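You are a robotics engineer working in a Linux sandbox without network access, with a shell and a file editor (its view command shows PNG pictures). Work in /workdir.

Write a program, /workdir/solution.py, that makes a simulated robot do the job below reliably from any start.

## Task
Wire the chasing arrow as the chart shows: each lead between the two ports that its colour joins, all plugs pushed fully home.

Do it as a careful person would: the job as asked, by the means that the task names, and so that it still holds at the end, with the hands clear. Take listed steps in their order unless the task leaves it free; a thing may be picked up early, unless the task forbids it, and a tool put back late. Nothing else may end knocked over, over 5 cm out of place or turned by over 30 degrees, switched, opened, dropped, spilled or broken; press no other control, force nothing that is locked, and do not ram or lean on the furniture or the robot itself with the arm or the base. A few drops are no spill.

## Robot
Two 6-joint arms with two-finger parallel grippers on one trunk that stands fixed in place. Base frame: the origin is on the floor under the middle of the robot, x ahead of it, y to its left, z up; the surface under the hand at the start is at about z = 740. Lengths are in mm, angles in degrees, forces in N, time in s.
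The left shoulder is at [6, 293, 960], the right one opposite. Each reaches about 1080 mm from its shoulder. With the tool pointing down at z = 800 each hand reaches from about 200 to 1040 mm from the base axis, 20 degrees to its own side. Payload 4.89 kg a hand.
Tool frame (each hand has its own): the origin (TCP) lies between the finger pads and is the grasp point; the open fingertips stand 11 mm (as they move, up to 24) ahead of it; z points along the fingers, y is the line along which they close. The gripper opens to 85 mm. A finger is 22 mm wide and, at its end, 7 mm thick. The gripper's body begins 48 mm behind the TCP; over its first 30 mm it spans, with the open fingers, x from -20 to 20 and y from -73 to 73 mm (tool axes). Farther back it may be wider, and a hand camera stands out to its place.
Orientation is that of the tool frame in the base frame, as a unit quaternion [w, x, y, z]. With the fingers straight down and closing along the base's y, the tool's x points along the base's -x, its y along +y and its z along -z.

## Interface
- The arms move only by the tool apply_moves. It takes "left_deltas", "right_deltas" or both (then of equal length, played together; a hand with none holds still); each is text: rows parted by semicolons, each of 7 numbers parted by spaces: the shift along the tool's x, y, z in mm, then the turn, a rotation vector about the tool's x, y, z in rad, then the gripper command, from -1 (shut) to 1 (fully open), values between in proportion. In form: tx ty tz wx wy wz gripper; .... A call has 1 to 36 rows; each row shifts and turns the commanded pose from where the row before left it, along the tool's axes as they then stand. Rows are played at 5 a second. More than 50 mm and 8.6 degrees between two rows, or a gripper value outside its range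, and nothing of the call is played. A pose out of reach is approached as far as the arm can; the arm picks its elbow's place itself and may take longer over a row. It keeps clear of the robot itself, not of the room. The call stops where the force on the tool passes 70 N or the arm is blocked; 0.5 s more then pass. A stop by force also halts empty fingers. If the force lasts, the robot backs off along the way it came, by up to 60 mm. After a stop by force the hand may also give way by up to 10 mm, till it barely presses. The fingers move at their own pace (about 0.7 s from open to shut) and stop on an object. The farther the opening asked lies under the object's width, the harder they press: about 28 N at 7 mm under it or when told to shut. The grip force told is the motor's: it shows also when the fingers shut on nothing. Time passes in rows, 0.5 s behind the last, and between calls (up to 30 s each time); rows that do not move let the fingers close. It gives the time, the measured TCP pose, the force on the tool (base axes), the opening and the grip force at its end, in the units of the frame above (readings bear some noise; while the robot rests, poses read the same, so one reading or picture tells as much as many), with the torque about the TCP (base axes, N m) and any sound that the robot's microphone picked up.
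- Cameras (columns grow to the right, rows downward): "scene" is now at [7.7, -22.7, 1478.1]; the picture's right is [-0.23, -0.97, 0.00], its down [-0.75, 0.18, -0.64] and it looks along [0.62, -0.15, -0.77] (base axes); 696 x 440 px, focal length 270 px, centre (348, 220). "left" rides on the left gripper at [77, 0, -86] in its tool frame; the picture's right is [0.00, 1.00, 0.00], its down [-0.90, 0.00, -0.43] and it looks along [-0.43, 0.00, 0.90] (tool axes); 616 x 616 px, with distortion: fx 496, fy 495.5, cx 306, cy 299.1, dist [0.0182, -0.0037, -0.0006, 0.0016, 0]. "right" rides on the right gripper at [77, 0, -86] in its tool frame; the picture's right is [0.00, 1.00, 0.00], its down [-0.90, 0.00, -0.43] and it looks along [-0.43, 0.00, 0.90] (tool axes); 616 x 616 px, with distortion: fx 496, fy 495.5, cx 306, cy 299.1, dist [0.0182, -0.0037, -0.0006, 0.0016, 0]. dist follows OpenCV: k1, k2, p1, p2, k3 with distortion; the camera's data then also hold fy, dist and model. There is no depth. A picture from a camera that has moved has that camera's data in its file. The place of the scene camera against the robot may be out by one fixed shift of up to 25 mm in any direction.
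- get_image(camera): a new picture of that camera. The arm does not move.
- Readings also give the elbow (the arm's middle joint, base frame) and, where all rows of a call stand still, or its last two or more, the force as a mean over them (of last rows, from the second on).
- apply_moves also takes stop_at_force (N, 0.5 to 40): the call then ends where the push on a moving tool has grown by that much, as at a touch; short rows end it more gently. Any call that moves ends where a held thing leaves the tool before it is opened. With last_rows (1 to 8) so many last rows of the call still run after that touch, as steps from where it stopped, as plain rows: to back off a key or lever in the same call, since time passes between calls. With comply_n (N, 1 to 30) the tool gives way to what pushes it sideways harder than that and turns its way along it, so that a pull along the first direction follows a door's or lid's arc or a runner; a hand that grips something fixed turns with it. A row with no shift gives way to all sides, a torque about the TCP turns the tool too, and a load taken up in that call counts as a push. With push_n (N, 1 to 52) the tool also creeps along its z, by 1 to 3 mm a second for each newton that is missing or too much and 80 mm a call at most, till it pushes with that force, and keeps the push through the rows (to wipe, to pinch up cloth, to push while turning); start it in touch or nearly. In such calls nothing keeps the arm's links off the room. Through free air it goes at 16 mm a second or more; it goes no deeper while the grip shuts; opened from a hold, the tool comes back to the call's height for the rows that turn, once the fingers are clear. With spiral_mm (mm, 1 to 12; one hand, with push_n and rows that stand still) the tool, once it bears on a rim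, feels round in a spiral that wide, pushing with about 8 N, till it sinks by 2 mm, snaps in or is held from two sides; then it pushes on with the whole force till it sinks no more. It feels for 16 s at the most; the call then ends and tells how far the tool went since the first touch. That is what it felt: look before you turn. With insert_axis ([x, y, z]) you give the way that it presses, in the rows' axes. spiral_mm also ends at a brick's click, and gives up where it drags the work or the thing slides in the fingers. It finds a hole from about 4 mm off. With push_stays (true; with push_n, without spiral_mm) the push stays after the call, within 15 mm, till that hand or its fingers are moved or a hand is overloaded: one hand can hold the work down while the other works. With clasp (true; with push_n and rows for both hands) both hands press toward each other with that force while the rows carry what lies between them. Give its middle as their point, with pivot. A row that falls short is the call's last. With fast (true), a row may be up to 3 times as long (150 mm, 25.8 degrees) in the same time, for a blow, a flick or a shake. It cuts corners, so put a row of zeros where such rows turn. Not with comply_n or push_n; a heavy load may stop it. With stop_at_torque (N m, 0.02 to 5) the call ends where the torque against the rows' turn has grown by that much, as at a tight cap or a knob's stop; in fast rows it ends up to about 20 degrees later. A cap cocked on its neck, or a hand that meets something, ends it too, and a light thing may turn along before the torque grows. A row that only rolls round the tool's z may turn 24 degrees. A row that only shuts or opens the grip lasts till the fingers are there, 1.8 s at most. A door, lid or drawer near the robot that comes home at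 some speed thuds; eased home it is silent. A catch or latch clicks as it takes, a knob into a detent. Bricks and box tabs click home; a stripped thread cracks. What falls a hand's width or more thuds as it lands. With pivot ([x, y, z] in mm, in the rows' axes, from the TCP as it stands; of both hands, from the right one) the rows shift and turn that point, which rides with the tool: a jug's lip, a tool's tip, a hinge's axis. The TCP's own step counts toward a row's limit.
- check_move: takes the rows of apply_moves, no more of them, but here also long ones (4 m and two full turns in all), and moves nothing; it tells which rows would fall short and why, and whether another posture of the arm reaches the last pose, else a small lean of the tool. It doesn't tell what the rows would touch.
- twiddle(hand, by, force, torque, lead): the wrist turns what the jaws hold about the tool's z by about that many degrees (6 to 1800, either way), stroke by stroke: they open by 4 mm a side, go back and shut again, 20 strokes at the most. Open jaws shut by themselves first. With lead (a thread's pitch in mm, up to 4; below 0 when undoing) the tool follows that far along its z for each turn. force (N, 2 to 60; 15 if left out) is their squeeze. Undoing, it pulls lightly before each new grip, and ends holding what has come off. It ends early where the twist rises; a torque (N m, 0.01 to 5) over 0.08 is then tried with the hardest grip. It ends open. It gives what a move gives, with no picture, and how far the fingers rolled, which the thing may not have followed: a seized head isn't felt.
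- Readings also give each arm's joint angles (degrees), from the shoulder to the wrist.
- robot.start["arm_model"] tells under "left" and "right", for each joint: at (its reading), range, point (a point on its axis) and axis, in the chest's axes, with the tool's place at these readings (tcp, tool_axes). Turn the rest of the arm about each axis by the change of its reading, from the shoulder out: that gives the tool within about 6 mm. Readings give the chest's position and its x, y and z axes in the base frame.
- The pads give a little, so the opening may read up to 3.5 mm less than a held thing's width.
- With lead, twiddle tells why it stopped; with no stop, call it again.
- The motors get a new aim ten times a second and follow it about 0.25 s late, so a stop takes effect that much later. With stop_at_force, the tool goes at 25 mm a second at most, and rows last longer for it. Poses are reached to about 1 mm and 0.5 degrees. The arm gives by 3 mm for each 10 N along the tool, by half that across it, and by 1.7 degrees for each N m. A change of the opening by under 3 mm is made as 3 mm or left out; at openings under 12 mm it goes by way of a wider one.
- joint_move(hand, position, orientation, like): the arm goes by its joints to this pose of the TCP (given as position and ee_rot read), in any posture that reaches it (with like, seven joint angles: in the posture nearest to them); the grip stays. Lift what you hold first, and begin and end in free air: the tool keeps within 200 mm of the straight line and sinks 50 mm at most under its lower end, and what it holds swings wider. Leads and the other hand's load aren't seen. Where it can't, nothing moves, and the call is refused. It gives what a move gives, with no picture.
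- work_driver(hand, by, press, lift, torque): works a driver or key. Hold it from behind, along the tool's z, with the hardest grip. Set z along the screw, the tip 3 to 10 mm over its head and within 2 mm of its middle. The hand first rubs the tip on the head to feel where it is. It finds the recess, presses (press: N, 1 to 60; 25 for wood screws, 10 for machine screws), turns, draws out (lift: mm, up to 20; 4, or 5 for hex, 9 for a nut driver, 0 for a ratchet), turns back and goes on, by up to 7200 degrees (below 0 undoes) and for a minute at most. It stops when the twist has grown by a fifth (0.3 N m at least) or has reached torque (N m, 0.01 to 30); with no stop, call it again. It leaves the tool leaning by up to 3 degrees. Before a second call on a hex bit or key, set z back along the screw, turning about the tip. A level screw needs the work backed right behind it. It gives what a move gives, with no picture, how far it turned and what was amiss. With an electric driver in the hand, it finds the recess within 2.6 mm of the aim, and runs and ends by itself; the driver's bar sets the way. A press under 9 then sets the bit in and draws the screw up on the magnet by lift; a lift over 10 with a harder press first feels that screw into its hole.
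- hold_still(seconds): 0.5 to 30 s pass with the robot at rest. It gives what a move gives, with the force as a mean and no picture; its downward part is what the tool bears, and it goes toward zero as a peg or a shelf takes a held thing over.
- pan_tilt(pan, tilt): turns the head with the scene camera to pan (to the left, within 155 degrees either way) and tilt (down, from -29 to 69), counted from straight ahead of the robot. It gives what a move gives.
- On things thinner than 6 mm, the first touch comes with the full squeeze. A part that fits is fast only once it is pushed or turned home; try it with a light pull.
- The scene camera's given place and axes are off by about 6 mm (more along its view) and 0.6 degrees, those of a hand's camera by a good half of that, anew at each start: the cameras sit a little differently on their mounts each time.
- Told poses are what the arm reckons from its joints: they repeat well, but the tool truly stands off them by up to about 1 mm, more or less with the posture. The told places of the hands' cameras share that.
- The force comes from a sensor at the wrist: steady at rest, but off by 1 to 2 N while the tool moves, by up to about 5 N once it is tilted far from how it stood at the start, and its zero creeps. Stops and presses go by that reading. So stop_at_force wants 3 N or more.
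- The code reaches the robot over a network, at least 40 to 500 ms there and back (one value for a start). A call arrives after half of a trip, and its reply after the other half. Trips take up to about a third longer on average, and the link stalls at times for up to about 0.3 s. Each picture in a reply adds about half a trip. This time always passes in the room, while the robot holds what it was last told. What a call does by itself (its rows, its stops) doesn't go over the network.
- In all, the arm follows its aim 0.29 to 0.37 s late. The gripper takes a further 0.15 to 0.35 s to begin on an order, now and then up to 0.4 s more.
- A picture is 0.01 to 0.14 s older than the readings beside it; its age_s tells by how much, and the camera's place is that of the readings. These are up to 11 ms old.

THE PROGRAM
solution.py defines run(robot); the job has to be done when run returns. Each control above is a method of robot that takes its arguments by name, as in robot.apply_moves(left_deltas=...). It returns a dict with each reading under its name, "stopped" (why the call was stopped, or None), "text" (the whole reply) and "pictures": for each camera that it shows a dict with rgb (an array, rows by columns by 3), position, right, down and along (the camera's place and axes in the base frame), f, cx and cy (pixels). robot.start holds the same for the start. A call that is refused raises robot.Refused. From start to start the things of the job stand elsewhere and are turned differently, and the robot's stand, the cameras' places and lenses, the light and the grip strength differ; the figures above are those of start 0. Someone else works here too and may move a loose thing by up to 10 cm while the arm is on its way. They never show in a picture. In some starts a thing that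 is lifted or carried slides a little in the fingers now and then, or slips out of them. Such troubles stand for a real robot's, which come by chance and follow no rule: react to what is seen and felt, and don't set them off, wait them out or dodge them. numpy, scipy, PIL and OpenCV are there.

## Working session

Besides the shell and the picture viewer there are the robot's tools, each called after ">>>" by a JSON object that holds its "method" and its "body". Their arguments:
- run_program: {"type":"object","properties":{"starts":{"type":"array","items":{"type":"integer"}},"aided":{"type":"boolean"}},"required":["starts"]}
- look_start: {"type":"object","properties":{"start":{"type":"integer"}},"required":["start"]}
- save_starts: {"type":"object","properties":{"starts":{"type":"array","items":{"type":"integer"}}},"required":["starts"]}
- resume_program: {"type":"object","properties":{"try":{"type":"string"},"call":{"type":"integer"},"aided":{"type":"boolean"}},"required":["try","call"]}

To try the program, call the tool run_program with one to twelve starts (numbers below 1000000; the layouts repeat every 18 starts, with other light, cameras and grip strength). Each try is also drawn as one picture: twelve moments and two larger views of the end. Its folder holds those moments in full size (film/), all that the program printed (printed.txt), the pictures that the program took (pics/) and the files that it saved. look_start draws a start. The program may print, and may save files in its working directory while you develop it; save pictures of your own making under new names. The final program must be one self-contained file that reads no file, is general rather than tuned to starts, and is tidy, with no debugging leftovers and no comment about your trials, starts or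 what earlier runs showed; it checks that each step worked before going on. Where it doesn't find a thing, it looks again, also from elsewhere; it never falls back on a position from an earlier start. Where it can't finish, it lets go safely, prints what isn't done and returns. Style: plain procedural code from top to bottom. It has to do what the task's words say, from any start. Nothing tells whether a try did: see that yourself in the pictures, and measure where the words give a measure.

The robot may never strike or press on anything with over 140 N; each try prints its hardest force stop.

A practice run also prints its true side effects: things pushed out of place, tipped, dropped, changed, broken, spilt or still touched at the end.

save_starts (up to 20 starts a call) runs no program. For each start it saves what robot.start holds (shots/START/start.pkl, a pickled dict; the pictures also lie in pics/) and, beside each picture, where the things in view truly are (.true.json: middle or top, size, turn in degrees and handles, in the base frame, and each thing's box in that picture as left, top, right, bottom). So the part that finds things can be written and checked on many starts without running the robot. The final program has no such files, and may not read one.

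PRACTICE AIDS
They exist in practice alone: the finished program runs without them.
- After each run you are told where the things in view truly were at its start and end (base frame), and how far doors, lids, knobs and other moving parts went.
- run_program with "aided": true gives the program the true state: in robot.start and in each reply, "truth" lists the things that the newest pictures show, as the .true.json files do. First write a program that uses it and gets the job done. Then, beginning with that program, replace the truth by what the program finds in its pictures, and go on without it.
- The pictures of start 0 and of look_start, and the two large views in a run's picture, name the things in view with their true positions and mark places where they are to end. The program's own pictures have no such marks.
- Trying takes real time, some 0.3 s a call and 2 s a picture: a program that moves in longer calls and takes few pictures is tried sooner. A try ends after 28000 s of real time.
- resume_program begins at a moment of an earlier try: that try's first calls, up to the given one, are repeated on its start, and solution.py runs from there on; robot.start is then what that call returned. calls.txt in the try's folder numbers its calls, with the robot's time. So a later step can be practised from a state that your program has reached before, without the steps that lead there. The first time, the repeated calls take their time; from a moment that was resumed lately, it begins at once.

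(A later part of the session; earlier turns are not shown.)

```bash
cd /workdir && cat p1_base.py p2_see.py p3_do.py > solution.py && python3 -m pyflakes solution.py; python3 -c "import ast;ast.parse(open('solution.py').read())"; wc -l solution.py; grep -nE "open\(|pickle|truth|print\(|import " solution.py; python3 - <<'E'
import re
s=open('/workdir/solution.py').read()
for n in re.findall(r'^def (\w+)',s,re.M)+re.findall(r'^([A-Z_]+) =',s,re.M):
    if len(re.findall(r'\b'+n+r'\b',s))<2: print('unused',n)
print([m.start() for m in re.finditer(r'\n\n\n\n',s)])
E
sed -n '/^def handle_plug/,/^def next_plug/p;/^def check_port(/,/^def check_ports/p' solution.py
```

```text
1151 solution.py
7:import cv2
8:import numpy as np
9:from scipy import ndimage
10:from scipy.optimize import least_squares, minimize
11:from scipy.spatial.transform import Rotation
1148:        print("All ten plugs are home, as the chart shows.")
1150:        print(f"Stopped: {reason}. Not wired:", ", ".join(port for port in PORTS if port not in seated))
[]
def check_port(robot, scene):
    """Note whether the port holds its plug fully; one that stands off the box is pushed again, or else taken out."""
    port, forward = scene["port"], heading(bench["yaw"])
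    hand, limit, pushed = bench["hands"][port], seated.pop(port, 0.7) + 0.5, False
    for _ in range(4):
        gap = look_at_port(robot, port, scene["colour"])
        if gap is None:
            return
        if gap < limit:
            seated[port] = gap
            return
        point = beside(port, -gap - HALF_LENGTH - GRIP_BACK, 0, 0)
        if take(robot, hand, new_hold("push", point, bench["yaw"], PORT_HEIGHT - HALF_WIDTH + 2, PLUG_GAP, ON_PLUG)):
            if gap < 2.5 and not pushed:
                press(robot, hand, arms[hand]["at"] + gap * forward)
                let_go(robot, hand, PLUG_GAP)
                limit, pushed = 1.6, True
            else:
                move(robot, hand, arms[hand]["at"] - (PIN_LENGTH + 8) * forward, step=3)
                put_aside(robot, hand, scene)


def check_ports(robot, scenes, views):
def handle_plug(robot, scene, views, plug):
    """One attempt at a plug: bring it into its port, or else to a place from which it can be."""
    hand, choice = bench["hands"][scene["port"]], setbacks(scene, plug)
    if spare_reach(hand, plug["at"]) < min(8, spare_reach(other_hand(hand), plug["at"])):
        hand = other_hand(hand)
    scene["tried"].append(plug["at"])
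    view, seen = look_closely(robot, hand, plug)
    if not (seen or plug["covered"] or choice):
        return
    plug = seen or dict(plug, covered=True)  # one that stays unseen is drawn out by its cord
    scene["cover"] = lead_map(views + [view])
    scene["wary"] = len(scene["tried"]) % 5 > 0  # every fifth attempt, a plug that looks tilted is left to the touch
    holds = find_holds(hand, scene, plug)
    if not holds:
        return
    hold = holds[choice % len(holds)]
    if hold["use"] == "rake":
        rake(robot, hand, hold)
    elif take(robot, hand, hold):
        if hold["use"] == "push" and hand == bench["hands"][scene["port"]]:
            plug_in(robot, hand, scene)
            check_port(robot, scene)
        else:
            draw_clear(robot, hand, scene, plug, hold)
def next_plug(plugs, chart, scenes):
python3.13: No module named pyflakes
```

>>> {"method": "run_program", "body": {"starts": [90006,108007,126008,144009,162010,180011,198012,216013,234014,252015,270016,288017]}}

```text
start 90006: the program ran to its end; ended at 657 s after 384 calls; force stops 0; side effects: none; picture: runs/038_start90006/film.png
truly, at the start (base frame, mm): yellow lead middle [537.0, -177.0, 742.0]; yellow plug middle [471.0, 70.0, 746.0], turned 15.0 degrees; yellow plug middle [603.0, -425.0, 746.0], turned -165.0 degrees; blue lead middle [731.0, -349.0, 744.0]; blue plug middle [763.0, -104.0, 746.0], turned 11.0 degrees; blue plug middle [706.0, -599.0, 746.0], turned -177.0 degrees; red lead middle [789.0, -280.0, 742.0]; red plug middle [773.0, -25.0, 746.0], turned 4.0 degrees; red plug middle [807.0, -536.0, 746.0], turned -177.0 degrees; green lead middle [725.0, -205.0, 742.0]; green plug middle [706.0, 51.0, 746.0], turned 4.0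 degrees; green plug middle [743.0, -460.0, 746.0], turned 178.0 degrees; black lead middle [571.0, 175.0, 742.0]; black plug middle [665.0, 213.0, 746.0], turned -94.0 degrees; black plug middle [658.0, 123.0, 746.0], turned -94.0 degrees
truly, at the end (base frame, mm): yellow lead middle [720.0, -236.0, 760.0]; yellow plug middle [801.0, -36.0, 768.0], turned -90.0 degrees; yellow plug middle [801.0, -435.0, 768.0], turned -90.0 degrees; blue lead middle [681.0, -243.0, 751.0]; blue plug middle [801.0, -108.0, 769.0], turned -90.0 degrees; blue plug middle [801.0, -375.0, 768.0], turned -90.0 degrees; red lead middle [690.0, -156.0, 752.0]; red plug middle [801.0, 0.0, 768.0], turned -90.0 degrees; red plug middle [801.0, -315.0, 768.0], turned -90.0 degrees; green lead middle [685.0, -141.0, 751.0]; green plug middle [801.0, -72.0, 768.0], turned -90.0 degrees; green plug middle [801.0, -255.0, 768.0], turned -90.0 degrees; black lead middle [715.0, 125.0, 754.0]; black plug middle [801.0, 195.0, 768.0], turned -90.0 degrees; black plug middle [801.0, 55.0, 768.0], turned -90.0 degrees
All ten plugs are home, as the chart shows.

start 108007: the program ran to its end; ended at 559 s after 348 calls; force stops 0; side effects: none; picture: runs/038_start108007/film.png
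truly, at the start (base frame, mm): yellow lead middle [543.0, -53.0, 742.0]; yellow plug middle [485.0, 197.0, 746.0], turned 15.0 degrees; yellow plug middle [611.0, -299.0, 746.0], turned -163.0 degrees; blue lead middle [565.0, -196.0, 743.0]; blue plug middle [551.0, 53.0, 746.0], turned 16.0 degrees; blue plug middle [625.0, -435.0, 746.0], turned -153.0 degrees; red lead middle [634.0, -107.0, 742.0]; red plug middle [602.0, 147.0, 746.0], turned 8.0 degrees; red plug middle [667.0, -361.0, 746.0], turned -173.0 degrees; green lead middle [685.0, -111.0, 742.0]; green plug middle [652.0, 143.0, 746.0], turned 7.0 degrees; green plug middle [717.0, -365.0, 746.0], turned -173.0 degrees; black lead middle [614.0, 204.0, 742.0]; black plug middle [689.0, 258.0, 746.0], turned -71.0 degrees; black plug middle [718.0, 173.0, 746.0], turned -71.0 degrees
truly, at the end (base frame, mm): yellow lead middle [720.0, -186.0, 760.0]; yellow plug middle [801.0, 14.0, 768.0], turned -90.0 degrees; yellow plug middle [801.0, -385.0, 768.0], turned -90.0 degrees; blue lead middle [681.0, -190.0, 751.0]; blue plug middle [801.0, -58.0, 768.0], turned -90.0 degrees; blue plug middle [801.0, -325.0, 768.0], turned -90.0 degrees; red lead middle [690.0, -107.0, 753.0]; red plug middle [801.0, 50.0, 768.0], turned -90.0 degrees; red plug middle [801.0, -265.0, 768.0], turned -90.0 degrees; green lead middle [673.0, -110.0, 749.0]; green plug middle [801.0, -22.0, 768.0], turned -90.0 degrees; green plug middle [801.0, -205.0, 768.0], turned -90.0 degrees; black lead middle [717.0, 188.0, 754.0]; black plug middle [801.0, 245.0, 768.0], turned -90.0 degrees
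All ten plugs are home, as the chart shows.

start 126008: the program ran to its end; ended at 734 s after 367 calls; force stops 0; side effects: none; picture: runs/038_start126008/film.png
truly, at the start (base frame, mm): yellow lead middle [521.0, -194.0, 742.0]; yellow plug middle [582.0, 54.0, 746.0], turned -13.0 degrees; yellow plug middle [461.0, -443.0, 746.0], turned 166.0 degrees; blue lead middle [599.0, -252.0, 742.0]; blue plug middle [634.0, 2.0, 746.0], turned -5.0 degrees; blue plug middle [564.0, -506.0, 746.0], turned 171.0 degrees; red lead middle [682.0, -280.0, 742.0]; red plug middle [685.0, -29.0, 746.0], turned 12.0 degrees; red plug middle [698.0, -533.0, 746.0], turned -178.0 degrees; green lead middle [693.0, -179.0, 743.0]; green plug middle [632.0, 68.0, 746.0], turned 13.0 degrees; green plug middle [751.0, -426.0, 746.0], turned -171.0 degrees; black lead middle [621.0, 167.0, 742.0]; black plug middle [720.0, 193.0, 746.0], turned -102.0 degrees; black plug middle [701.0, 105.0, 746.0], turned -102.0 degrees
truly, at the end (base frame, mm): yellow lead middle [720.0, -284.0, 760.0]; yellow plug middle [801.0, -86.0, 768.0], turned -90.0 degrees; yellow plug middle [801.0, -485.0, 768.0], turned -90.0 degrees; blue lead middle [681.0, -295.0, 752.0]; blue plug middle [801.0, -158.0, 768.0], turned -90.0 degrees; blue plug middle [801.0, -425.0, 768.0], turned -90.0 degrees; red lead middle [691.0, -207.0, 751.0]; red plug middle [801.0, -50.0, 768.0], turned -90.0 degrees; red plug middle [801.0, -365.0, 768.0], turned -90.0 degrees; green lead middle [672.0, -214.0, 751.0]; green plug middle [801.0, -122.0, 768.0], turned -90.0 degrees; green plug middle [801.0, -305.0, 768.0], turned -90.0 degrees; black lead middle [715.0, 75.0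, 756.0]; black plug middle [801.0, 5.0, 769.0], turned -89.0 degrees
All ten plugs are home, as the chart shows.

start 144009: the program ran to its end; ended at 740 s after 412 calls; force stops 0; side effects: none; picture: runs/038_start144009/film.png
truly, at the start (base frame, mm): yellow lead middle [583.0, -164.0, 742.0]; yellow plug middle [604.0, 87.0, 746.0], turned 7.0 degrees; yellow plug middle [556.0, -418.0, 746.0], turned 174.0 degrees; blue lead middle [634.0, -226.0, 743.0]; blue plug middle [563.0, 5.0, 747.0], turned 41.0 degrees; blue plug middle [633.0, -479.0, 746.0], turned -176.0 degrees; red lead middle [696.0, -155.0, 742.0]; red plug middle [732.0, 99.0, 746.0], turned -7.0 degrees; red plug middle [662.0, -409.0, 746.0], turned 172.0 degrees; green lead middle [786.0, -245.0, 742.0]; green plug middle [779.0, 12.0, 746.0], turned 1.0 degrees; green plug middle [793.0, -501.0, 746.0], turned -178.0 degrees; black lead middle [646.0, 267.0, 742.0]; black plug middle [745.0, 290.0, 746.0], turned -103.0 degrees; black plug middle [725.0, 203.0, 746.0], turned -103.0 degrees
truly, at the end (base frame, mm): yellow lead middle [720.0, -235.0, 760.0]; yellow plug middle [801.0, -36.0, 768.0], turned -90.0 degrees; yellow plug middle [801.0, -435.0, 768.0], turned -90.0 degrees; blue lead middle [681.0, -245.0, 752.0]; blue plug middle [801.0, -108.0, 768.0], turned -90.0 degrees; blue plug middle [801.0, -375.0, 768.0], turned -90.0 degrees; red lead middle [691.0, -153.0, 750.0]; red plug middle [801.0, 0.0, 768.0], turned -90.0 degrees; red plug middle [801.0, -315.0, 768.0], turned -90.0 degrees; green lead middle [674.0, -174.0, 751.0]; green plug middle [801.0, -72.0, 768.0], turned -90.0 degrees; green plug middle [801.0, -255.0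, 768.0], turned -90.0 degrees; black lead middle [715.0, 125.0, 753.0]; black plug middle [801.0, 195.0, 768.0], turned -90.0 degrees
All ten plugs are home, as the chart shows.

start 162010: the program ran to its end; ended at 842 s after 481 calls; force stops 0; side effects: none; picture: runs/038_start162010/film.png
truly, at the start (base frame, mm): yellow lead middle [523.0, -107.0, 742.0]; yellow plug middle [540.0, 138.0, 746.0], turned 14.0 degrees; yellow plug middle [501.0, -356.0, 746.0], turned -177.0 degrees; blue lead middle [650.0, -258.0, 742.0]; blue plug middle [669.0, -4.0, 746.0], turned 0.0 degrees; blue plug middle [637.0, -513.0, 746.0], turned 176.0 degrees; red lead middle [645.0, -102.0, 743.0]; red plug middle [618.0, 151.0, 746.0], turned 8.0 degrees; red plug middle [681.0, -352.0, 746.0], turned 179.0 degrees; green lead middle [529.0, -111.0, 743.0]; green plug middle [500.0, 143.0, 746.0], turned 7.0 degrees; green plug middle [567.0, -365.0, 746.0], turned -173.0 degrees; black lead middle [497.0, 225.0, 742.0]; black plug middle [571.0, 295.0, 746.0], turned -73.0 degrees; black plug middle [597.0, 209.0, 746.0], turned -73.0 degrees; wiring chart middle [896.0, 111.0, 873.0], turned -91.0 degrees
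truly, at the end (base frame, mm): yellow lead middle [621.0, -185.0, 759.0]; yellow plug middle [701.0, 14.0, 768.0], turned -90.0 degrees; yellow plug middle [701.0, -385.0, 768.0], turned -90.0 degrees; blue lead middle [587.0, -185.0, 751.0]; blue plug middle [701.0, -58.0, 768.0], turned 90.0 degrees; blue plug middle [701.0, -325.0, 768.0], turned 90.0 degrees; red lead middle [591.0, -111.0, 751.0]; red plug middle [701.0, 50.0, 768.0], turned -90.0 degrees; red plug middle [701.0, -265.0, 768.0], turned -90.0 degrees; green lead middle [572.0, -114.0, 753.0]; green plug middle [701.0, -22.0, 768.0], turned -90.0 degrees; green plug middle [701.0, -205.0, 768.0], turned -90.0 degrees; black lead middle [615.0, 175.0, 754.0]; black plug middle [701.0, 245.0, 768.0], turned -90.0 degrees; black plug middle [701.0, 105.0, 768.0], turned -90.0 degrees
All ten plugs are home, as the chart shows.

start 180011: the program ran to its end; ended at 672 s after 395 calls; force stops 0; side effects: none; picture: runs/038_start180011/film.png
truly, at the start (base frame, mm): yellow lead middle [462.0, -13.0, 742.0]; yellow plug middle [446.0, 243.0, 746.0], turned 4.0 degrees; yellow plug middle [478.0, -269.0, 746.0], turned -177.0 degrees; blue lead middle [652.0, -54.0, 743.0]; blue plug middle [633.0, 201.0, 746.0], turned 0.0 degrees; blue plug middle [667.0, -308.0, 746.0], turned 179.0 degrees; red lead middle [546.0, -112.0, 742.0]; red plug middle [534.0, 143.0, 746.0], turned 3.0 degrees; red plug middle [559.0, -368.0, 746.0], turned -178.0 degrees; green lead middle [655.0, -140.0, 742.0]; green plug middle [704.0, 106.0, 746.0], turned -23.0 degrees; green plug middle [652.0, -395.0, 746.0], turned -180.0 degrees; black lead middle [534.0, 323.0, 742.0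]; black plug middle [633.0, 345.0, 746.0], turned -104.0 degrees; black plug middle [612.0, 258.0, 746.0], turned -104.0 degrees; wiring chart middle [889.0, 150.0, 873.0], turned -90.0 degrees
truly, at the end (base frame, mm): yellow lead middle [620.0, -136.0, 759.0]; yellow plug middle [701.0, 64.0, 768.0], turned -90.0 degrees; yellow plug middle [701.0, -335.0, 768.0], turned -90.0 degrees; blue lead middle [581.0, -138.0, 751.0]; blue plug middle [701.0, -8.0, 768.0], turned -90.0 degrees; blue plug middle [701.0, -275.0, 768.0], turned -90.0 degrees; red lead middle [590.0, -57.0, 752.0]; red plug middle [701.0, 100.0, 768.0], turned -90.0 degrees; red plug middle [701.0, -215.0, 768.0], turned -90.0 degrees; green lead middle [575.0, -51.0, 750.0]; green plug middle [701.0, 28.0, 768.0], turned -90.0 degrees; green plug middle [701.0, -155.0, 768.0], turned -90.0 degrees; black lead middle [615.0, 225.0, 754.0]
All ten plugs are home, as the chart shows.

start 198012: the program ran to its end; ended at 681 s after 356 calls; force stops 0; side effects: none; picture: runs/038_start198012/film.png
truly, at the start (base frame, mm): yellow lead middle [469.0, -59.0, 742.0]; yellow plug middle [436.0, 195.0, 746.0], turned 8.0 degrees; yellow plug middle [502.0, -313.0, 746.0], turned -173.0 degrees; blue lead middle [561.0, -159.0, 742.0]; blue plug middle [569.0, 97.0, 746.0], turned -1.0 degrees; blue plug middle [555.0, -415.0, 746.0], turned 178.0 degrees; red lead middle [695.0, -56.0, 742.0]; red plug middle [672.0, 199.0, 746.0], turned 6.0 degrees; red plug middle [719.0, -311.0, 746.0], turned -175.0 degrees; green lead middle [724.0, -207.0, 742.0]; green plug middle [699.0, 48.0, 746.0], turned 5.0 degrees; green plug middle [747.0, -462.0, 746.0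], turned -175.0 degrees; black lead middle [571.0, 275.0, 742.0]; black plug middle [643.0, 347.0, 746.0], turned -71.0 degrees; black plug middle [672.0, 262.0, 746.0], turned -71.0 degrees; wiring chart middle [950.0, 150.0, 873.0], turned -90.0 degrees
truly, at the end (base frame, mm): yellow lead middle [670.0, -136.0, 760.0]; yellow plug middle [751.0, 64.0, 768.0], turned -90.0 degrees; yellow plug middle [751.0, -335.0, 768.0], turned -90.0 degrees; blue lead middle [631.0, -139.0, 752.0]; blue plug middle [751.0, -8.0, 768.0], turned -90.0 degrees; blue plug middle [751.0, -275.0, 768.0], turned -90.0 degrees; red lead middle [640.0, -57.0, 751.0]; red plug middle [751.0, 100.0, 768.0], turned -89.0 degrees; red plug middle [751.0, -215.0, 768.0], turned -90.0 degrees; green lead middle [624.0, -70.0, 751.0]; green plug middle [751.0, 28.0, 768.0], turned -90.0 degrees; green plug middle [751.0, -155.0, 767.0], turned -90.0 degrees; black lead middle [665.0, 225.0, 754.0]; black plug middle [751.0, 295.0, 768.0], turned -90.0 degrees
All ten plugs are home, as the chart shows.

start 216013: the program ran to its end; ended at 720 s after 398 calls; force stops 0; side effects: none; picture: runs/038_start216013/film.png
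truly, at the start (base frame, mm): yellow lead middle [603.0, -111.0, 742.0]; yellow plug middle [613.0, 145.0, 746.0], turned -2.0 degrees; yellow plug middle [593.0, -367.0, 746.0], turned 178.0 degrees; blue lead middle [811.0, -345.0, 742.0]; blue plug middle [836.0, -90.0, 746.0], turned -4.0 degrees; blue plug middle [791.0, -600.0, 746.0], turned 175.0 degrees; red lead middle [808.0, -292.0, 743.0]; red plug middle [742.0, -47.0, 746.0], turned 6.0 degrees; red plug middle [848.0, -537.0, 746.0], turned 170.0 degrees; green lead middle [775.0, -234.0, 743.0]; green plug middle [806.0, 18.0, 746.0], turned 6.0 degrees; green plug middle [721.0, -484.0, 746.0], turned 171.0 degrees; black lead middle [624.0, 208.0, 742.0]; black plug middle [723.0, 233.0, 746.0], turned -102.0 degrees; black plug middle [704.0, 145.0, 746.0], turned -102.0 degrees
truly, at the end (base frame, mm): yellow lead middle [770.0, -234.0, 760.0]; yellow plug middle [851.0, -36.0, 768.0], turned -90.0 degrees; yellow plug middle [851.0, -435.0, 768.0], turned -90.0 degrees; blue lead middle [737.0, -223.0, 751.0]; blue plug middle [851.0, -108.0, 768.0], turned -108.0 degrees; blue plug middle [851.0, -375.0, 768.0], turned -90.0 degrees; red lead middle [743.0, -167.0, 751.0]; red plug middle [851.0, 0.0, 768.0], turned -90.0 degrees; red plug middle [851.0, -315.0, 768.0], turned -90.0 degrees; green lead middle [727.0, -170.0, 751.0]; green plug middle [851.0, -72.0, 768.0], turned -90.0 degrees; green plug middle [851.0, -255.0, 768.0], turned -90.0 degrees; black lead middle [765.0, 125.0, 754.0]; black plug middle [851.0, 55.0, 768.0], turned -90.0 degrees
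All ten plugs are home, as the chart shows.

start 234014: the program ran to its end; ended at 675 s after 375 calls; force stops 0; side effects: none; picture: runs/038_start234014/film.png
truly, at the start (base frame, mm): yellow lead middle [567.0, -208.0, 743.0]; yellow plug middle [515.0, 42.0, 746.0], turned 5.0 degrees; yellow plug middle [605.0, -460.0, 746.0], turned -171.0 degrees; blue lead middle [480.0, -145.0, 742.0]; blue plug middle [471.0, 111.0, 746.0], turned 3.0 degrees; blue plug middle [492.0, -401.0, 746.0], turned -178.0 degrees; red lead middle [570.0, -54.0, 742.0]; red plug middle [630.0, 195.0, 746.0], turned -12.0 degrees; red plug middle [513.0, -303.0, 746.0], turned 175.0 degrees; green lead middle [607.0, -45.0, 743.0]; green plug middle [558.0, 197.0, 746.0], turned -10.0 degrees; green plug middle [677.0, -287.0, 746.0], turned -165.0 degrees; black lead middle [527.0, 326.0, 742.0]; black plug middle [618.0, 369.0, 746.0], turned -91.0 degrees; black plug middle [616.0, 279.0, 746.0], turned -91.0 degrees; wiring chart middle [889.0, 150.0, 873.0], turned -90.0 degrees
truly, at the end (base frame, mm): yellow lead middle [620.0, -136.0, 757.0]; yellow plug middle [701.0, 64.0, 768.0], turned -90.0 degrees; yellow plug middle [701.0, -335.0, 768.0], turned -90.0 degrees; blue lead middle [580.0, -143.0, 754.0]; blue plug middle [701.0, -8.0, 768.0], turned -90.0 degrees; blue plug middle [701.0, -275.0, 768.0], turned -90.0 degrees; red lead middle [590.0, -60.0, 751.0]; red plug middle [701.0, 100.0, 768.0], turned -90.0 degrees; red plug middle [701.0, -215.0, 768.0], turned -90.0 degrees; green lead middle [574.0, -46.0, 750.0]; green plug middle [701.0, 28.0, 768.0], turned -90.0 degrees; green plug middle [701.0, -155.0, 767.0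], turned -90.0 degrees; black lead middle [615.0, 225.0, 754.0]; black plug middle [701.0, 295.0, 768.0], turned -90.0 degrees; black plug middle [701.0, 155.0, 768.0], turned -90.0 degrees
All ten plugs are home, as the chart shows.

start 252015: the program ran to its end; ended at 792 s after 425 calls; force stops 0; side effects: none; picture: runs/038_start252015/film.png
truly, at the start (base frame, mm): yellow lead middle [462.0, -267.0, 742.0]; yellow plug middle [420.0, -15.0, 746.0], turned 10.0 degrees; yellow plug middle [504.0, -520.0, 746.0], turned -171.0 degrees; blue lead middle [644.0, -383.0, 744.0]; blue plug middle [658.0, -133.0, 749.0], turned 11.0 degrees; blue plug middle [638.0, -636.0, 746.0], turned 179.0 degrees; red lead middle [612.0, -293.0, 743.0]; red plug middle [577.0, -43.0, 746.0], turned 2.0 degrees; red plug middle [674.0, -540.0, 746.0], turned -171.0 degrees; green lead middle [621.0, -294.0, 742.0]; green plug middle [667.0, -41.0, 746.0], turned -10.0 degrees; green plug middle [577.0, -547.0, 746.0], turned 173.0 degrees; black lead middle [556.0, 51.0, 742.0]; black plug middle [643.0, 103.0, 746.0], turned -86.0 degrees; black plug middle [650.0, 13.0, 746.0], turned -86.0 degrees; wiring chart middle [897.0, -15.0, 873.0], turned -90.0 degrees
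truly, at the end (base frame, mm): yellow lead middle [620.0, -286.0, 760.0]; yellow plug middle [701.0, -86.0, 768.0], turned -90.0 degrees; yellow plug middle [701.0, -485.0, 768.0], turned -90.0 degrees; blue lead middle [581.0, -291.0, 751.0]; blue plug middle [701.0, -158.0, 768.0], turned -90.0 degrees; blue plug middle [701.0, -425.0, 768.0], turned -90.0 degrees; red lead middle [591.0, -205.0, 753.0]; red plug middle [701.0, -50.0, 768.0], turned -90.0 degrees; red plug middle [701.0, -365.0, 769.0], turned -90.0 degrees; green lead middle [573.0, -205.0, 751.0]; green plug middle [701.0, -122.0, 768.0], turned -90.0 degrees; green plug middle [701.0, -305.0, 769.0], turned -91.0 degrees; black lead middle [615.0, 76.0, 753.0]; black plug middle [701.0, 146.0, 767.0], turned -91.0 degrees; black plug middle [701.0, 5.0, 768.0], turned -90.0 degrees
All ten plugs are home, as the chart shows.

start 270016: the program ran to its end; ended at 852 s after 406 calls; force stops 0; side effects: none; picture: runs/038_start270016/film.png
truly, at the start (base frame, mm): yellow lead middle [449.0, -176.0, 742.0]; yellow plug middle [459.0, 80.0, 746.0], turned -2.0 degrees; yellow plug middle [439.0, -432.0, 746.0], turned 178.0 degrees; blue lead middle [531.0, -230.0, 742.0]; blue plug middle [562.0, 24.0, 746.0], turned -6.0 degrees; blue plug middle [502.0, -485.0, 746.0], turned 173.0 degrees; red lead middle [614.0, -113.0, 742.0]; red plug middle [650.0, 141.0, 746.0], turned -7.0 degrees; red plug middle [576.0, -366.0, 746.0], turned 170.0 degrees; green lead middle [622.0, -225.0, 742.0]; green plug middle [679.0, 25.0, 746.0], turned -14.0 degrees; green plug middle [561.0, -474.0, 746.0], turned 162.0 degrees; black lead middle [490.0, 128.0, 742.0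]; black plug middle [547.0, 196.0, 746.0], turned -55.0 degrees; black plug middle [598.0, 122.0, 746.0], turned -55.0 degrees; wiring chart middle [890.0, 103.0, 873.0], turned -90.0 degrees
truly, at the end (base frame, mm): yellow lead middle [620.0, -185.0, 760.0]; yellow plug middle [701.0, 14.0, 767.0], turned -90.0 degrees; yellow plug middle [701.0, -385.0, 768.0], turned -90.0 degrees; blue lead middle [581.0, -186.0, 752.0]; blue plug middle [701.0, -58.0, 768.0], turned -90.0 degrees; blue plug middle [701.0, -325.0, 768.0], turned -90.0 degrees; red lead middle [591.0, -106.0, 751.0]; red plug middle [701.0, 50.0, 768.0], turned -90.0 degrees; red plug middle [701.0, -265.0, 768.0], turned -90.0 degrees; green lead middle [575.0, -128.0, 751.0]; green plug middle [701.0, -22.0, 768.0], turned -90.0 degrees; green plug middle [701.0, -205.0, 768.0], turned -90.0 degrees; black lead middle [618.0, 190.0, 753.0]; black plug middle [701.0, 245.0, 768.0], turned -90.0 degrees; black plug middle [701.0, 105.0, 767.0], turned -90.0 degrees
All ten plugs are home, as the chart shows.

start 288017: the program ran to its end; ended at 688 s after 407 calls; force stops 0; side effects: none; picture: runs/038_start288017/film.png
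truly, at the start (base frame, mm): yellow lead middle [576.0, -103.0, 742.0]; yellow plug middle [559.0, 153.0, 746.0], turned 4.0 degrees; yellow plug middle [595.0, -358.0, 746.0], turned -176.0 degrees; blue lead middle [767.0, -166.0, 742.0]; blue plug middle [747.0, 83.0, 746.0], turned -7.0 degrees; blue plug middle [787.0, -411.0, 746.0], turned 164.0 degrees; red lead middle [672.0, 8.0, 742.0]; red plug middle [663.0, 265.0, 746.0], turned 3.0 degrees; red plug middle [683.0, -248.0, 746.0], turned -178.0 degrees; green lead middle [776.0, -39.0, 743.0]; green plug middle [765.0, 214.0, 746.0], turned -1.0 degrees; green plug middle [748.0, -287.0, 746.0], turned 163.0 degrees; black lead middle [661.0, 411.0, 742.0]; black plug middle [755.0, 448.0, 746.0], turned -95.0 degrees; black plug middle [748.0, 358.0, 746.0], turned -95.0 degrees; wiring chart middle [993.0, 202.0, 873.0], turned -91.0 degrees
truly, at the end (base frame, mm): yellow lead middle [720.0, -86.0, 760.0]; yellow plug middle [801.0, 114.0, 768.0], turned -90.0 degrees; yellow plug middle [801.0, -285.0, 768.0], turned -90.0 degrees; blue lead middle [682.0, -96.0, 750.0]; blue plug middle [801.0, 42.0, 768.0], turned -90.0 degrees; blue plug middle [801.0, -225.0, 768.0], turned -90.0 degrees; red lead middle [690.0, -6.0, 754.0]; red plug middle [801.0, 150.0, 768.0], turned -90.0 degrees; red plug middle [801.0, -165.0, 768.0], turned -90.0 degrees; green lead middle [673.0, -7.0, 751.0]; green plug middle [801.0, 78.0, 768.0], turned -90.0 degrees; green plug middle [801.0, -105.0, 768.0], turned -90.0 degrees; black lead middle [715.0, 276.0, 753.0]; black plug middle [801.0, 345.0, 768.0], turned -90.0 degrees; black plug middle [801.0, 205.0, 768.0], turned -90.0 degrees
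All ten plugs are home, as the chart shows.
```

```bash
cd /workdir && head -30 solution.py && grep -n "minimize" solution.py && cat p1_base.py p2_see.py p3_do.py | diff - solution.py && echo same
```

```text
"""Wire the chasing arrow as its chart shows.

The hand cameras find the ports, are calibrated on them and read the chart. Then each plug is
found on the bench, taken from above, carried to its port, pushed home and checked.
Lengths are in mm, angles in degrees, forces in N.
"""
import cv2
import numpy as np
from scipy import ndimage
from scipy.optimize import least_squares, minimize
from scipy.spatial.transform import Rotation

HANDS = ("left", "right")
COLOURS = ("black", "red", "yellow", "green", "blue")
PORTS = ("OUT", "IN", "1", "2", "3", "4", "A", "B", "C", "D")  # from left to right
BOX_PORTS = {"power": ("OUT",), "flasher": ("IN", "1", "2", "3", "4"), "arrow": ("A", "B", "C", "D")}
PORT_PITCH = {"flasher": (0, 55, 91, 127, 163), "arrow": (0, 60, 120, 180)}
# The boxes, their tabs, the sign and the chart: port, near and far side, right and left end, bottom and top.
FIXTURES = (("OUT", 0, 70, -40, 60, 0, 60), ("IN", 0, 70, -190, 30, 0, 60), ("A", 0, 70, -230, 50, 0, 60),
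            ("OUT", 25, 45, -62, 82, 0, 5), ("IN", 25, 45, -212, 52, 0, 5), ("A", 25, 45, -252, 72, 0, 5),
            ("A", 27, 70, -230, 50, 0, 192), ("IN", 80, 250, -210, 210, 0, 265))
TINTS = {"black": (0.14, 0.13), "red": (1.0, 0.05), "yellow": (0.31, -0.84), "green": (-0.52, -0.33),
         "blue": (-0.27, 0.66)}  # log(red / green) and log(blue / green), less those of the bench
MAP_AHEAD = np.arange(-470.0, 76.0)  # the bench's map in steps of 1 mm, from the IN port
MAP_LEFT = np.arange(-770.0, 351.0)

BENCH_Z = 740.0     # nominal; the ports give the measured height
PORT_HEIGHT = 28.0  # of a port's middle above the bench
HOLE_RADIUS = 3.2
HALF_LENGTH = 13.7  # of a plug's square body
10:from scipy.optimize import least_squares, minimize
same
```

```bash
cd /workdir && sed -n 30,460p solution.py
```

```text
HALF_LENGTH = 13.7  # of a plug's square body
HALF_WIDTH = 6.0
PIN_LENGTH = 9.2
CONE_LENGTH = 9.5

REACH = 905.0       # from an arm's first joint, with the fingers down near the bench
MAX_YAW = 135.0
FINGERTIP = 24.0    # ahead of the TCP when the fingers are nearly shut
GRIP_BACK = 6.0     # a plug is held this far behind its middle, so that the fingers stay off the box
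LEAN = 6.0          # and with the hand leaning back this far, so that it stays off the sign's tubes
SHUT, CORD_GAP, PLUG_GAP, OPEN = 0.0, 16.0, 22.0, 85.0
ON_PLUG, ON_CORD, ON_PIN, ON_ANYTHING = (10.5, 17.6), (1.9, 4.9), (1.9, 8.0), (1.9, 20.0)  # openings that show a hold
UP = np.array([0.0, 0.0, 1.0])

arms = {}    # per hand: commanded position, yaw, tilt and gap, the first joint's place, the camera's mount error
bench = {}   # measured: the ports and the hand that serves each, the bench's height, the row's direction
seated = {}  # for each port whose plug is home: the gap that was seen between plug and box, or -inf if in doubt
latest = {}  # the robot's last readings


class Unfinished(Exception):
    """The job cannot be carried on."""


# ---------------------------------------------------------------- geometry

def heading(yaw):
    return np.array([np.cos(np.radians(yaw)), np.sin(np.radians(yaw)), 0.0])


def wrap(angle):
    return (angle + 180.0) % 360.0 - 180.0


def tool_axes(yaw, tilt):
    """Fingers down, leaning forward by tilt, with the hand camera looking toward yaw."""
    return Rotation.from_euler("ZY", [yaw, -tilt], degrees=True).as_matrix() @ np.diag([-1.0, 1.0, -1.0])


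def beside(port, ahead, left, height):
    """A point placed from a port along the row's axes, at a height above the bench."""
    point = bench["ports"][port] + ahead * heading(bench["yaw"]) + left * heading(bench["yaw"] + 90)
    return np.array([point[0], point[1], bench["z"] + height])


def from_port(port, points):
    """How far points lie ahead and to the left of a port."""
    offset = np.asarray(points, float) - bench["ports"][port]
    return offset @ heading(bench["yaw"]), offset @ heading(bench["yaw"] + 90)


def tips_at(point, height):
    """The TCP's place with the fingertips at this height over a point of the bench."""
    return np.array([point[0], point[1], bench["z"] + FINGERTIP + height])


def fixed_blocks():
    """The fixtures and, in the same form, the seated plugs."""
    plug = (-2 * HALF_LENGTH - CONE_LENGTH, 0, -HALF_WIDTH, HALF_WIDTH,
            PORT_HEIGHT - HALF_WIDTH, PORT_HEIGHT + HALF_WIDTH)
    return list(FIXTURES) + [(port, *plug) for port in seated]


def fixed_height(points, margin):
    height = np.zeros(np.shape(points)[:-1])
    for port, near, far, right_end, left_end, _, top in fixed_blocks():
        ahead, left = from_port(port, points)
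        inside = (ahead > near - margin) & (ahead < far + margin)
        inside &= (left > right_end - margin) & (left < left_end + margin)
        height = np.maximum(height, inside * top)
    return height


def hand_outline(gap):
    """Points on the outside of the hand and its camera, in the tool frame."""
    heights = (0, 4, 51, 72, 88, 102, 110, 250)  # above the fingertips
    depths = (11, 11, 14, 20, 20, 22, 46, 48)
    widths = (gap / 2 + 7.5, gap / 2 + 14, min(gap / 2 + 32, 73), max(57, gap / 2 + 31), 70, 70, 50, 48)
    angles = np.linspace(0, 2 * np.pi, 48, endpoint=False)
    circle = np.c_[np.cos(angles), np.sin(angles)]
    square = circle / np.abs(circle).max(1, keepdims=True)
    levels = [np.c_[square * [np.interp(h, heights, depths), np.interp(h, heights, widths)], np.full(48, FINGERTIP - h)]
              for h in np.r_[0:104:4.0]]
    levels += [np.c_[48 * circle, np.full(48, z)] for z in (-78, -120, -160, -200)]
    levels.append(np.c_[square * 25 + [77, 0], np.full(48, -62)])
    return np.vstack(levels)


def hand_fits(at, yaw, tilt, gap, margin=2.5):
    points = at + hand_outline(gap) @ tool_axes(yaw, tilt).T
    height = fixed_height(points, margin)
    return ((height == 0) | (points[:, 2] - bench["z"] > height + margin)).all()


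# ---------------------------------------------------------------- moving

def measured(hand):
    w, x, y, z = latest[hand + "_ee_rot"]
    return np.array(latest[hand + "_position"], float), Rotation.from_quat([x, y, z, w]).as_matrix()


def adopt_measured(hand):
    """Take the measured pose as the commanded one."""
    arm = arms[hand]
    arm["at"], arm["axes"] = measured(hand)
    axes = arm["axes"]
    yaw = np.degrees(np.arctan2(-axes[0, 1], axes[1, 1]))
    arm["yaw"] += wrap(yaw - arm["yaw"])
    arm["tilt"] = np.degrees(np.arctan2(axes[:, 2] @ heading(yaw), -axes[2, 2]))


def rows_to(hand, at, yaw, tilt, gap, count):
    arm = arms[hand]
    rows, before = [], arm["axes"]
    for share in np.arange(1, count + 1) / count:
        after = tool_axes(arm["yaw"] + share * (yaw - arm["yaw"]), arm["tilt"] + share * (tilt - arm["tilt"]))
        shift = before.T @ (at - arm["at"]) / count
        rows.append([*shift, *Rotation.from_matrix(before.T @ after).as_rotvec(), 2 * gap / OPEN - 1])
        before = after
    return rows


def as_text(rows):
    return "; ".join(" ".join(f"{value:.5f}" for value in row) for row in rows)


def move(robot, hand, at=None, yaw=None, tilt=None, gap=None, step=45.0, rest=0, **options):
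    """Go in a straight line; what is left out stays as it is. True if the hand got there."""
    arm = arms[hand]
    at = arm["at"] if at is None else np.array(at, float)
    yaw = arm["yaw"] if yaw is None else yaw
    tilt = arm["tilt"] if tilt is None else tilt
    gap = arm["gap"] if gap is None else gap
    turn = np.hypot(yaw - arm["yaw"], tilt - arm["tilt"])
    count = int(np.ceil(max(1.0, np.linalg.norm(at - arm["at"]) / step, turn / 8.0)))
    rows = rows_to(hand, at, yaw, tilt, gap, count)
    rows += [[0.0] * 6 + rows[-1][6:]] * rest
    start_yaw = arm["yaw"]
    arm.update(at=at, yaw=yaw, tilt=tilt, gap=gap, axes=tool_axes(yaw, tilt))
    for first in range(0, len(rows), 36):
        latest.update(robot.apply_moves(**{hand + "_deltas": as_text(rows[first:first + 36])}, **options))
        cut_short = latest["stopped"] or "out of reach" in latest["text"]
        if cut_short:
            break
    if cut_short or np.linalg.norm(measured(hand)[0] - at) > 12:
        arm["yaw"] = (start_yaw + yaw) / 2
        adopt_measured(hand)
        return False
    return True


def other_hand(hand):
    return "right" if hand == "left" else "left"


def spare_reach(hand, points):
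    return REACH - np.linalg.norm((points - arms[hand]["base"])[..., :2], axis=-1)


def make_room(robot, hand, point):
    """Move the other hand outward if it is too near to a point that this hand goes to."""
    other, side = other_hand(hand), -1 if hand == "left" else 1
    missing = 240 - side * (arms[other]["at"][1] - point[1])
    if missing > 0:
        move(robot, other, arms[other]["at"] + [0, side * (missing + 30), 0])


def way_is_free(hand, start, end, yaw, tilt, gap):
    """Whether the hand keeps well off the fixtures on a straight way, turning from how it stands to yaw and tilt."""
    arm = arms[hand]
    count = int(np.linalg.norm(end - start) / 10 + abs(yaw - arm["yaw"]) / 5) + 2
    poses = np.linspace([*start, arm["yaw"], arm["tilt"]], [*end, yaw, tilt], count)
    return all(hand_fits(pose[:3], pose[3], pose[4], max(gap, arm["gap"]), 8) for pose in poses)


def travel(robot, hand, at, yaw, tilt, gap, rest=0):
    """Go to a pose: straight where that way is free, else up, across and carefully down. True if the hand got there."""
    make_room(robot, hand, at)
    for level in bench["z"] + np.arange(0, 340, 20):
        start, end = (np.maximum(point, [-np.inf, -np.inf, level]) for point in (arms[hand]["at"], at))
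        if way_is_free(hand, start, end, yaw, tilt, gap):
            break
    if start[2] > arms[hand]["at"][2]:
        move(robot, hand, start)
    arrived = move(robot, hand, end, yaw, tilt, gap, rest=rest)
    return move(robot, hand, at, yaw, tilt, rest=rest, stop_at_force=8) if end[2] > at[2] else arrived


# ---------------------------------------------------------------- cameras

def with_mount(picture, mount):
    """The picture's camera, corrected by a shift and a turn in its own axes."""
    axes = np.array([picture["right"], picture["down"], picture["along"]], float).T
    matrix = np.array([[picture["f"], 0, picture["cx"]], [0, picture["fy"], picture["cy"]], [0, 0, 1.0]])
    return {"rgb": picture["rgb"], "picture": picture, "matrix": matrix, "dist": np.array(picture["dist"], float),
            "at": np.array(picture["position"], float) + axes @ mount[:3],
            "axes": axes @ Rotation.from_rotvec(mount[3:], degrees=True).as_matrix()}


def snap(robot, hand):
    view = with_mount(robot.get_image(camera=hand)["pictures"][hand], arms[hand]["mount"])
    view["tool"] = measured(hand)
    view["gap"] = latest[hand + "_finger_gap"]
    return view


def go_to_look(robot, hand, at, yaw, tilt, gap=OPEN):
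    travel(robot, hand, at, yaw, tilt, gap, rest=1)
    adopt_measured(hand)
    return snap(robot, hand)


def project(view, points):
    """Pixels of points (any shape ending in 3)."""
    local = (np.asarray(points, float) - view["at"]) @ view["axes"]
    depth = np.maximum(local[..., 2], 1e-3)
    x, y = np.clip(local[..., 0] / depth, -1.5, 1.5), np.clip(local[..., 1] / depth, -1.5, 1.5)
    k1, k2, p1, p2, k3 = view["dist"]
    r2 = x * x + y * y
    radial = 1 + r2 * (k1 + r2 * (k2 + r2 * k3))
    u = x * radial + 2 * p1 * x * y + p2 * (r2 + 2 * x * x)
    v = y * radial + p1 * (r2 + 2 * y * y) + 2 * p2 * x * y
    matrix = view["matrix"]
    return np.stack([matrix[0, 0] * u + matrix[0, 2], matrix[1, 1] * v + matrix[1, 2]], -1)


def on_level(view, pixels, z):
    """Where the rays through the pixels meet the level z."""
    flat = cv2.undistortPoints(np.array(pixels, float).reshape(-1, 1, 2), view["matrix"], view["dist"])[:, 0]
    rays = np.c_[flat, np.ones(len(flat))] @ view["axes"].T
    return view["at"] + rays * ((z - view["at"][2]) / np.minimum(rays[:, 2], -1e-6))[:, None]


def sample(view, image, points):
    """The image's values at a grid of points; zero outside the picture."""
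    pixels = project(view, points).astype(np.float32)
    return cv2.remap(image, pixels[..., 0], pixels[..., 1], cv2.INTER_LINEAR)


def grey(view):
    if "grey" not in view:
        view["grey"] = cv2.GaussianBlur(view["rgb"].astype(np.float32).mean(2), (0, 0), 0.6)
    return view["grey"]


# ---------------------------------------------------------------- ports and chart

def ring_near(view, point, reach):
    """Look for a port's dark hole in its light ring around the point: its pixel and a score."""
    pitch, half = 0.2, 28
    span = np.arange(-half - int(reach / pitch), half + int(reach / pitch) + 1) * pitch
    points = point + span[None, :, None] * heading(bench["yaw"] + 90) + span[:, None, None] * UP
    patch = sample(view, grey(view), points)
    radius = np.hypot(*np.mgrid[-half:half + 1, -half:half + 1]) * pitch
    pattern = np.clip((radius - HOLE_RADIUS) * 0.8 + 0.5, 0, 1).astype(np.float32)
    inside = radius < half * pitch
    scores = np.nan_to_num(cv2.matchTemplate(patch, pattern, cv2.TM_CCOEFF_NORMED, mask=inside.astype(np.float32)),
                           nan=0.0, posinf=0.0, neginf=0.0)
    row, col = np.unravel_index(scores.argmax(), scores.shape)
    found = patch[row:row + 2 * half + 1, col:col + 2 * half + 1]
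    clear = found[radius < 2].mean() < 0.7 * found[inside & (radius > 4.2)].mean() and found.min() > 0
    return project(view, points[row + half, col + half]), float(scores[row, col]) * clear


def find_rings(view):
    """All that looks like a port, placed at the ports' height: rows of x, y, z and score."""
    dark = cv2.GaussianBlur(grey(view), (0, 0), 1.3)
    dark = 1 - dark / (cv2.GaussianBlur(grey(view), (0, 0), 3.5) + 3)
    rows, cols = np.nonzero((dark == ndimage.maximum_filter(dark, 5)) & (dark > 0.1))
    rings = []
    for point in on_level(view, np.c_[cols, rows], bench["z"] + PORT_HEIGHT):
        if np.linalg.norm(point - view["at"]) < 850:
            pixel, score = ring_near(view, point, 1.5)
            if score > 0.75:
                rings.append([*on_level(view, pixel, point[2])[0], score])
    return np.array(rings).reshape(-1, 4)


def match_row(rings, pitch):
    """The rings that stand in a row at the given distances, from left to right, or None."""
    best, best_score = None, 0.82
    shares = np.array(pitch)[:, None] / pitch[-1]
    for first in rings[:, :3]:
        for last in rings[:, :3]:
            span = last - first
            if abs(np.linalg.norm(span) / pitch[-1] - 1) > 0.05 or -span[1] < 0.85 * pitch[-1]:
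                continue
            apart = np.linalg.norm((first + shares * span)[:, None] - rings[None, :, :3], axis=2)
            chosen = rings[apart.argmin(1)]
            if apart.min(1).max() < 3 and chosen[:, 3].mean() > best_score:
                best, best_score = chosen[:, :3], chosen[:, 3].mean()
    return best


def set_row():
    """The row's direction and the bench's height, from the ports known so far."""
    points = np.array(list(bench["ports"].values()))
    bench["yaw"] = -np.degrees(np.arctan(np.polyfit(points[:, 1], points[:, 0], 1)[0]))
    bench["z"] = points[:, 2].mean() - PORT_HEIGHT


def note_ports(view):
    """Add the boxes that this view shows to the known ports."""
    ports, rings = bench["ports"], find_rings(view)
    for box, pitch in PORT_PITCH.items():
        row = match_row(rings, pitch)
        if row is not None:
            ports.update(zip(BOX_PORTS[box], row))
    if "IN" in ports and len(rings):
        along = (ports["IN"] - ports["4"]) / np.linalg.norm(ports["IN"] - ports["4"])
        left = (rings[:, :3] - ports["IN"]) @ along
        off = np.linalg.norm(rings[:, :3] - ports["IN"] - left[:, None] * along, axis=1)
        scores = rings[:, 3] * (left > 70) * (left < 320) * (off < 12)
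        if scores.max() > 0.82:
            ports["OUT"] = rings[scores.argmax(), :3]


def find_ports(robot):
    """Look along the bench from a safe height until all three boxes are found."""
    needs = {"left": BOX_PORTS["power"] + BOX_PORTS["flasher"], "right": BOX_PORTS["arrow"]}
    lanes = {"left": (130, 280, 0), "right": (-330, -200, -460)}
    for hand in HANDS:
        move(robot, hand, [arms[hand]["at"][0], arms[hand]["at"][1], 1030], gap=OPEN)
    for hand in HANDS:
        for x, y in [(x, y) for x in (520, 620, 430) for y in lanes[hand]]:
            move(robot, hand, [x, y, 980], 0, 32, rest=1)
            note_ports(snap(robot, hand))
            if all(port in bench["ports"] for port in needs[hand]):
                break
        else:
            raise Unfinished("the boxes' ports were not found")
        move(robot, hand, [480, 250 if hand == "left" else -450, 1030], 0, 10)
    set_row()


def share_ports():
    """Give each port to a hand: the arrow's to the right one, the others to the left as far as it reaches well."""
    bench["hands"] = {}
    for port in PORTS:
        left, right = (spare_reach(hand, beside(port, -HALF_LENGTH - GRIP_BACK, 0, 0)) for hand in HANDS)
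        bench["hands"][port] = "left" if left > min(right, 15) and port not in BOX_PORTS["arrow"] else "right"


def adjust(views, names, mount):
    """Fit the camera's mount error and the named ports to the rings seen in the views."""
    points = np.array([bench["ports"][name] for name in names])
    for reach in (11, 3):
        seen = []
        for view in views:
            view = with_mount(view["picture"], mount)
            for index, point in enumerate(points):
                col, row = project(view, point)
                if 25 < col < 591 and 25 < row < 345:
                    pixel, score = ring_near(view, point, reach)
                    if score > 0.88:
                        seen.append((view["picture"], index, pixel))
        if not seen:
            return mount, points, np.zeros(len(names)), np.inf
        prior = points.ravel()

        def misses(x):
            errors = [project(with_mount(picture, x[:6]), x[6 + 3 * i:9 + 3 * i]) - pixel for picture, i, pixel in seen]
            return np.r_[np.ravel(errors), x[:3] / 30, x[3:6] / 3, (x[6:] - prior) / 300]

        fit = least_squares(misses, np.r_[mount, prior], loss="soft_l1", f_scale=0.5)
        mount, points = fit.x[:6], fit.x[6:].reshape(-1, 3)
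    counts = np.bincount([index for _, index, _ in seen], minlength=len(names))
    return mount, points, counts, np.median(np.abs(fit.fun[:2 * len(seen)]))


def calibrate(robot, hand):
    """Look at the hand's ports from several sides; this fixes both them and the camera's mount."""
    names = [port for port in PORTS if bench["hands"][port] == hand]
    middle = "C" if hand == "right" else names[len(names) // 2]
    poses = [(middle, -90, 15, 140, 0, 28), (middle, -65, -35, 145, 40, 20), (middle, -55, 15, 205, 0, 0),
             (middle, -65, 65, 145, -40, 20), (names[0], -60, -60, 170, 15, 8), (names[0], -150, -60, 130, 0, 42),
             (names[0], -85, -10, 140, -25, 25)]
    views = []
    for nudge in (0, 25, -25):
        for port, ahead, left, height, yaw, tilt in poses:
            views.append(go_to_look(robot, hand, beside(port, ahead, left + nudge, height), bench["yaw"] + yaw, tilt))
        mount, points, counts, error = adjust(views, names, arms[hand]["mount"])
        if counts.min() >= 3 and error < 0.5:
            arms[hand]["mount"] = mount
            bench["ports"].update(zip(names, points))
            return
    raise Unfinished(f"the {hand} camera could not measure its ports")


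def chart_strokes(view):
    """The colours of the chart's ten lines where they leave the ports, from left to right, or None."""
    lean = heading(bench["yaw"]) * 0.5 + UP * 0.866
    points = (beside("IN", 80, 0, 0) + np.arange(90, 320.0)[:, None, None] * lean
              - np.arange(-300, 300.0)[None, :, None] * heading(bench["yaw"] + 90))
    image = sample(view, cv2.GaussianBlur(view["rgb"].astype(np.float32), (0, 0), 0.6), points) + 4
    paper = np.percentile(image[:, 200:400].reshape(-1, 3), 70, axis=0)
    red, green, blue = np.moveaxis(image / paper, -1, 0)
    darkest = np.minimum(np.minimum(red, green), blue)
    level = ndimage.grey_closing(darkest, (1, 21))
    ink = (darkest < 0.62 * level) & (level > 0.6)
    votes = {}
    for row in range(len(ink)):
        labels, count = ndimage.label(ink[row])
        strokes = []
        for (run,) in ndimage.find_objects(labels):
            if run.stop - run.start >= 3:
                r, g, b = (channel[row, run].mean() for channel in (red, green, blue))
                if max(r, g, b) < 1.35 * min(r, g, b):
                    strokes.append("black")
                elif r > 0.9 * g and r > b:
                    strokes.append("red" if r - g > g - b else "yellow")
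                else:
                    strokes.append("green" if g > b else "blue")
        if sorted(strokes) == sorted(COLOURS * 2):
            votes[tuple(strokes)] = votes.get(tuple(strokes), 0) + 1
    best = max(votes, key=votes.get, default=None)
    return best if best and votes[best] >= max(6, 0.7 * sum(votes.values())) else None


def read_chart(robot):
    """For each colour, the two ports that it joins, the left one first."""
    for ahead, left, height, tilt in ((-130, 0, 350, 48), (-70, -50, 320, 50), (-70, 50, 320, 50), (-170, 0, 280, 58)):
        strokes = chart_strokes(go_to_look(robot, "left", beside("IN", ahead, left, height), bench["yaw"], tilt))
        if strokes:
            return {colour: [port for port, stroke in zip(PORTS, strokes) if stroke == colour] for colour in COLOURS}
    raise Unfinished("the chart could not be read")


def lookout(robot, hand):
    """Go to the place from which the hand's camera overlooks its half of the bench."""
    at = beside("OUT", -150, -40, 460) if hand == "left" else beside("C", -150, 10, 460)
```

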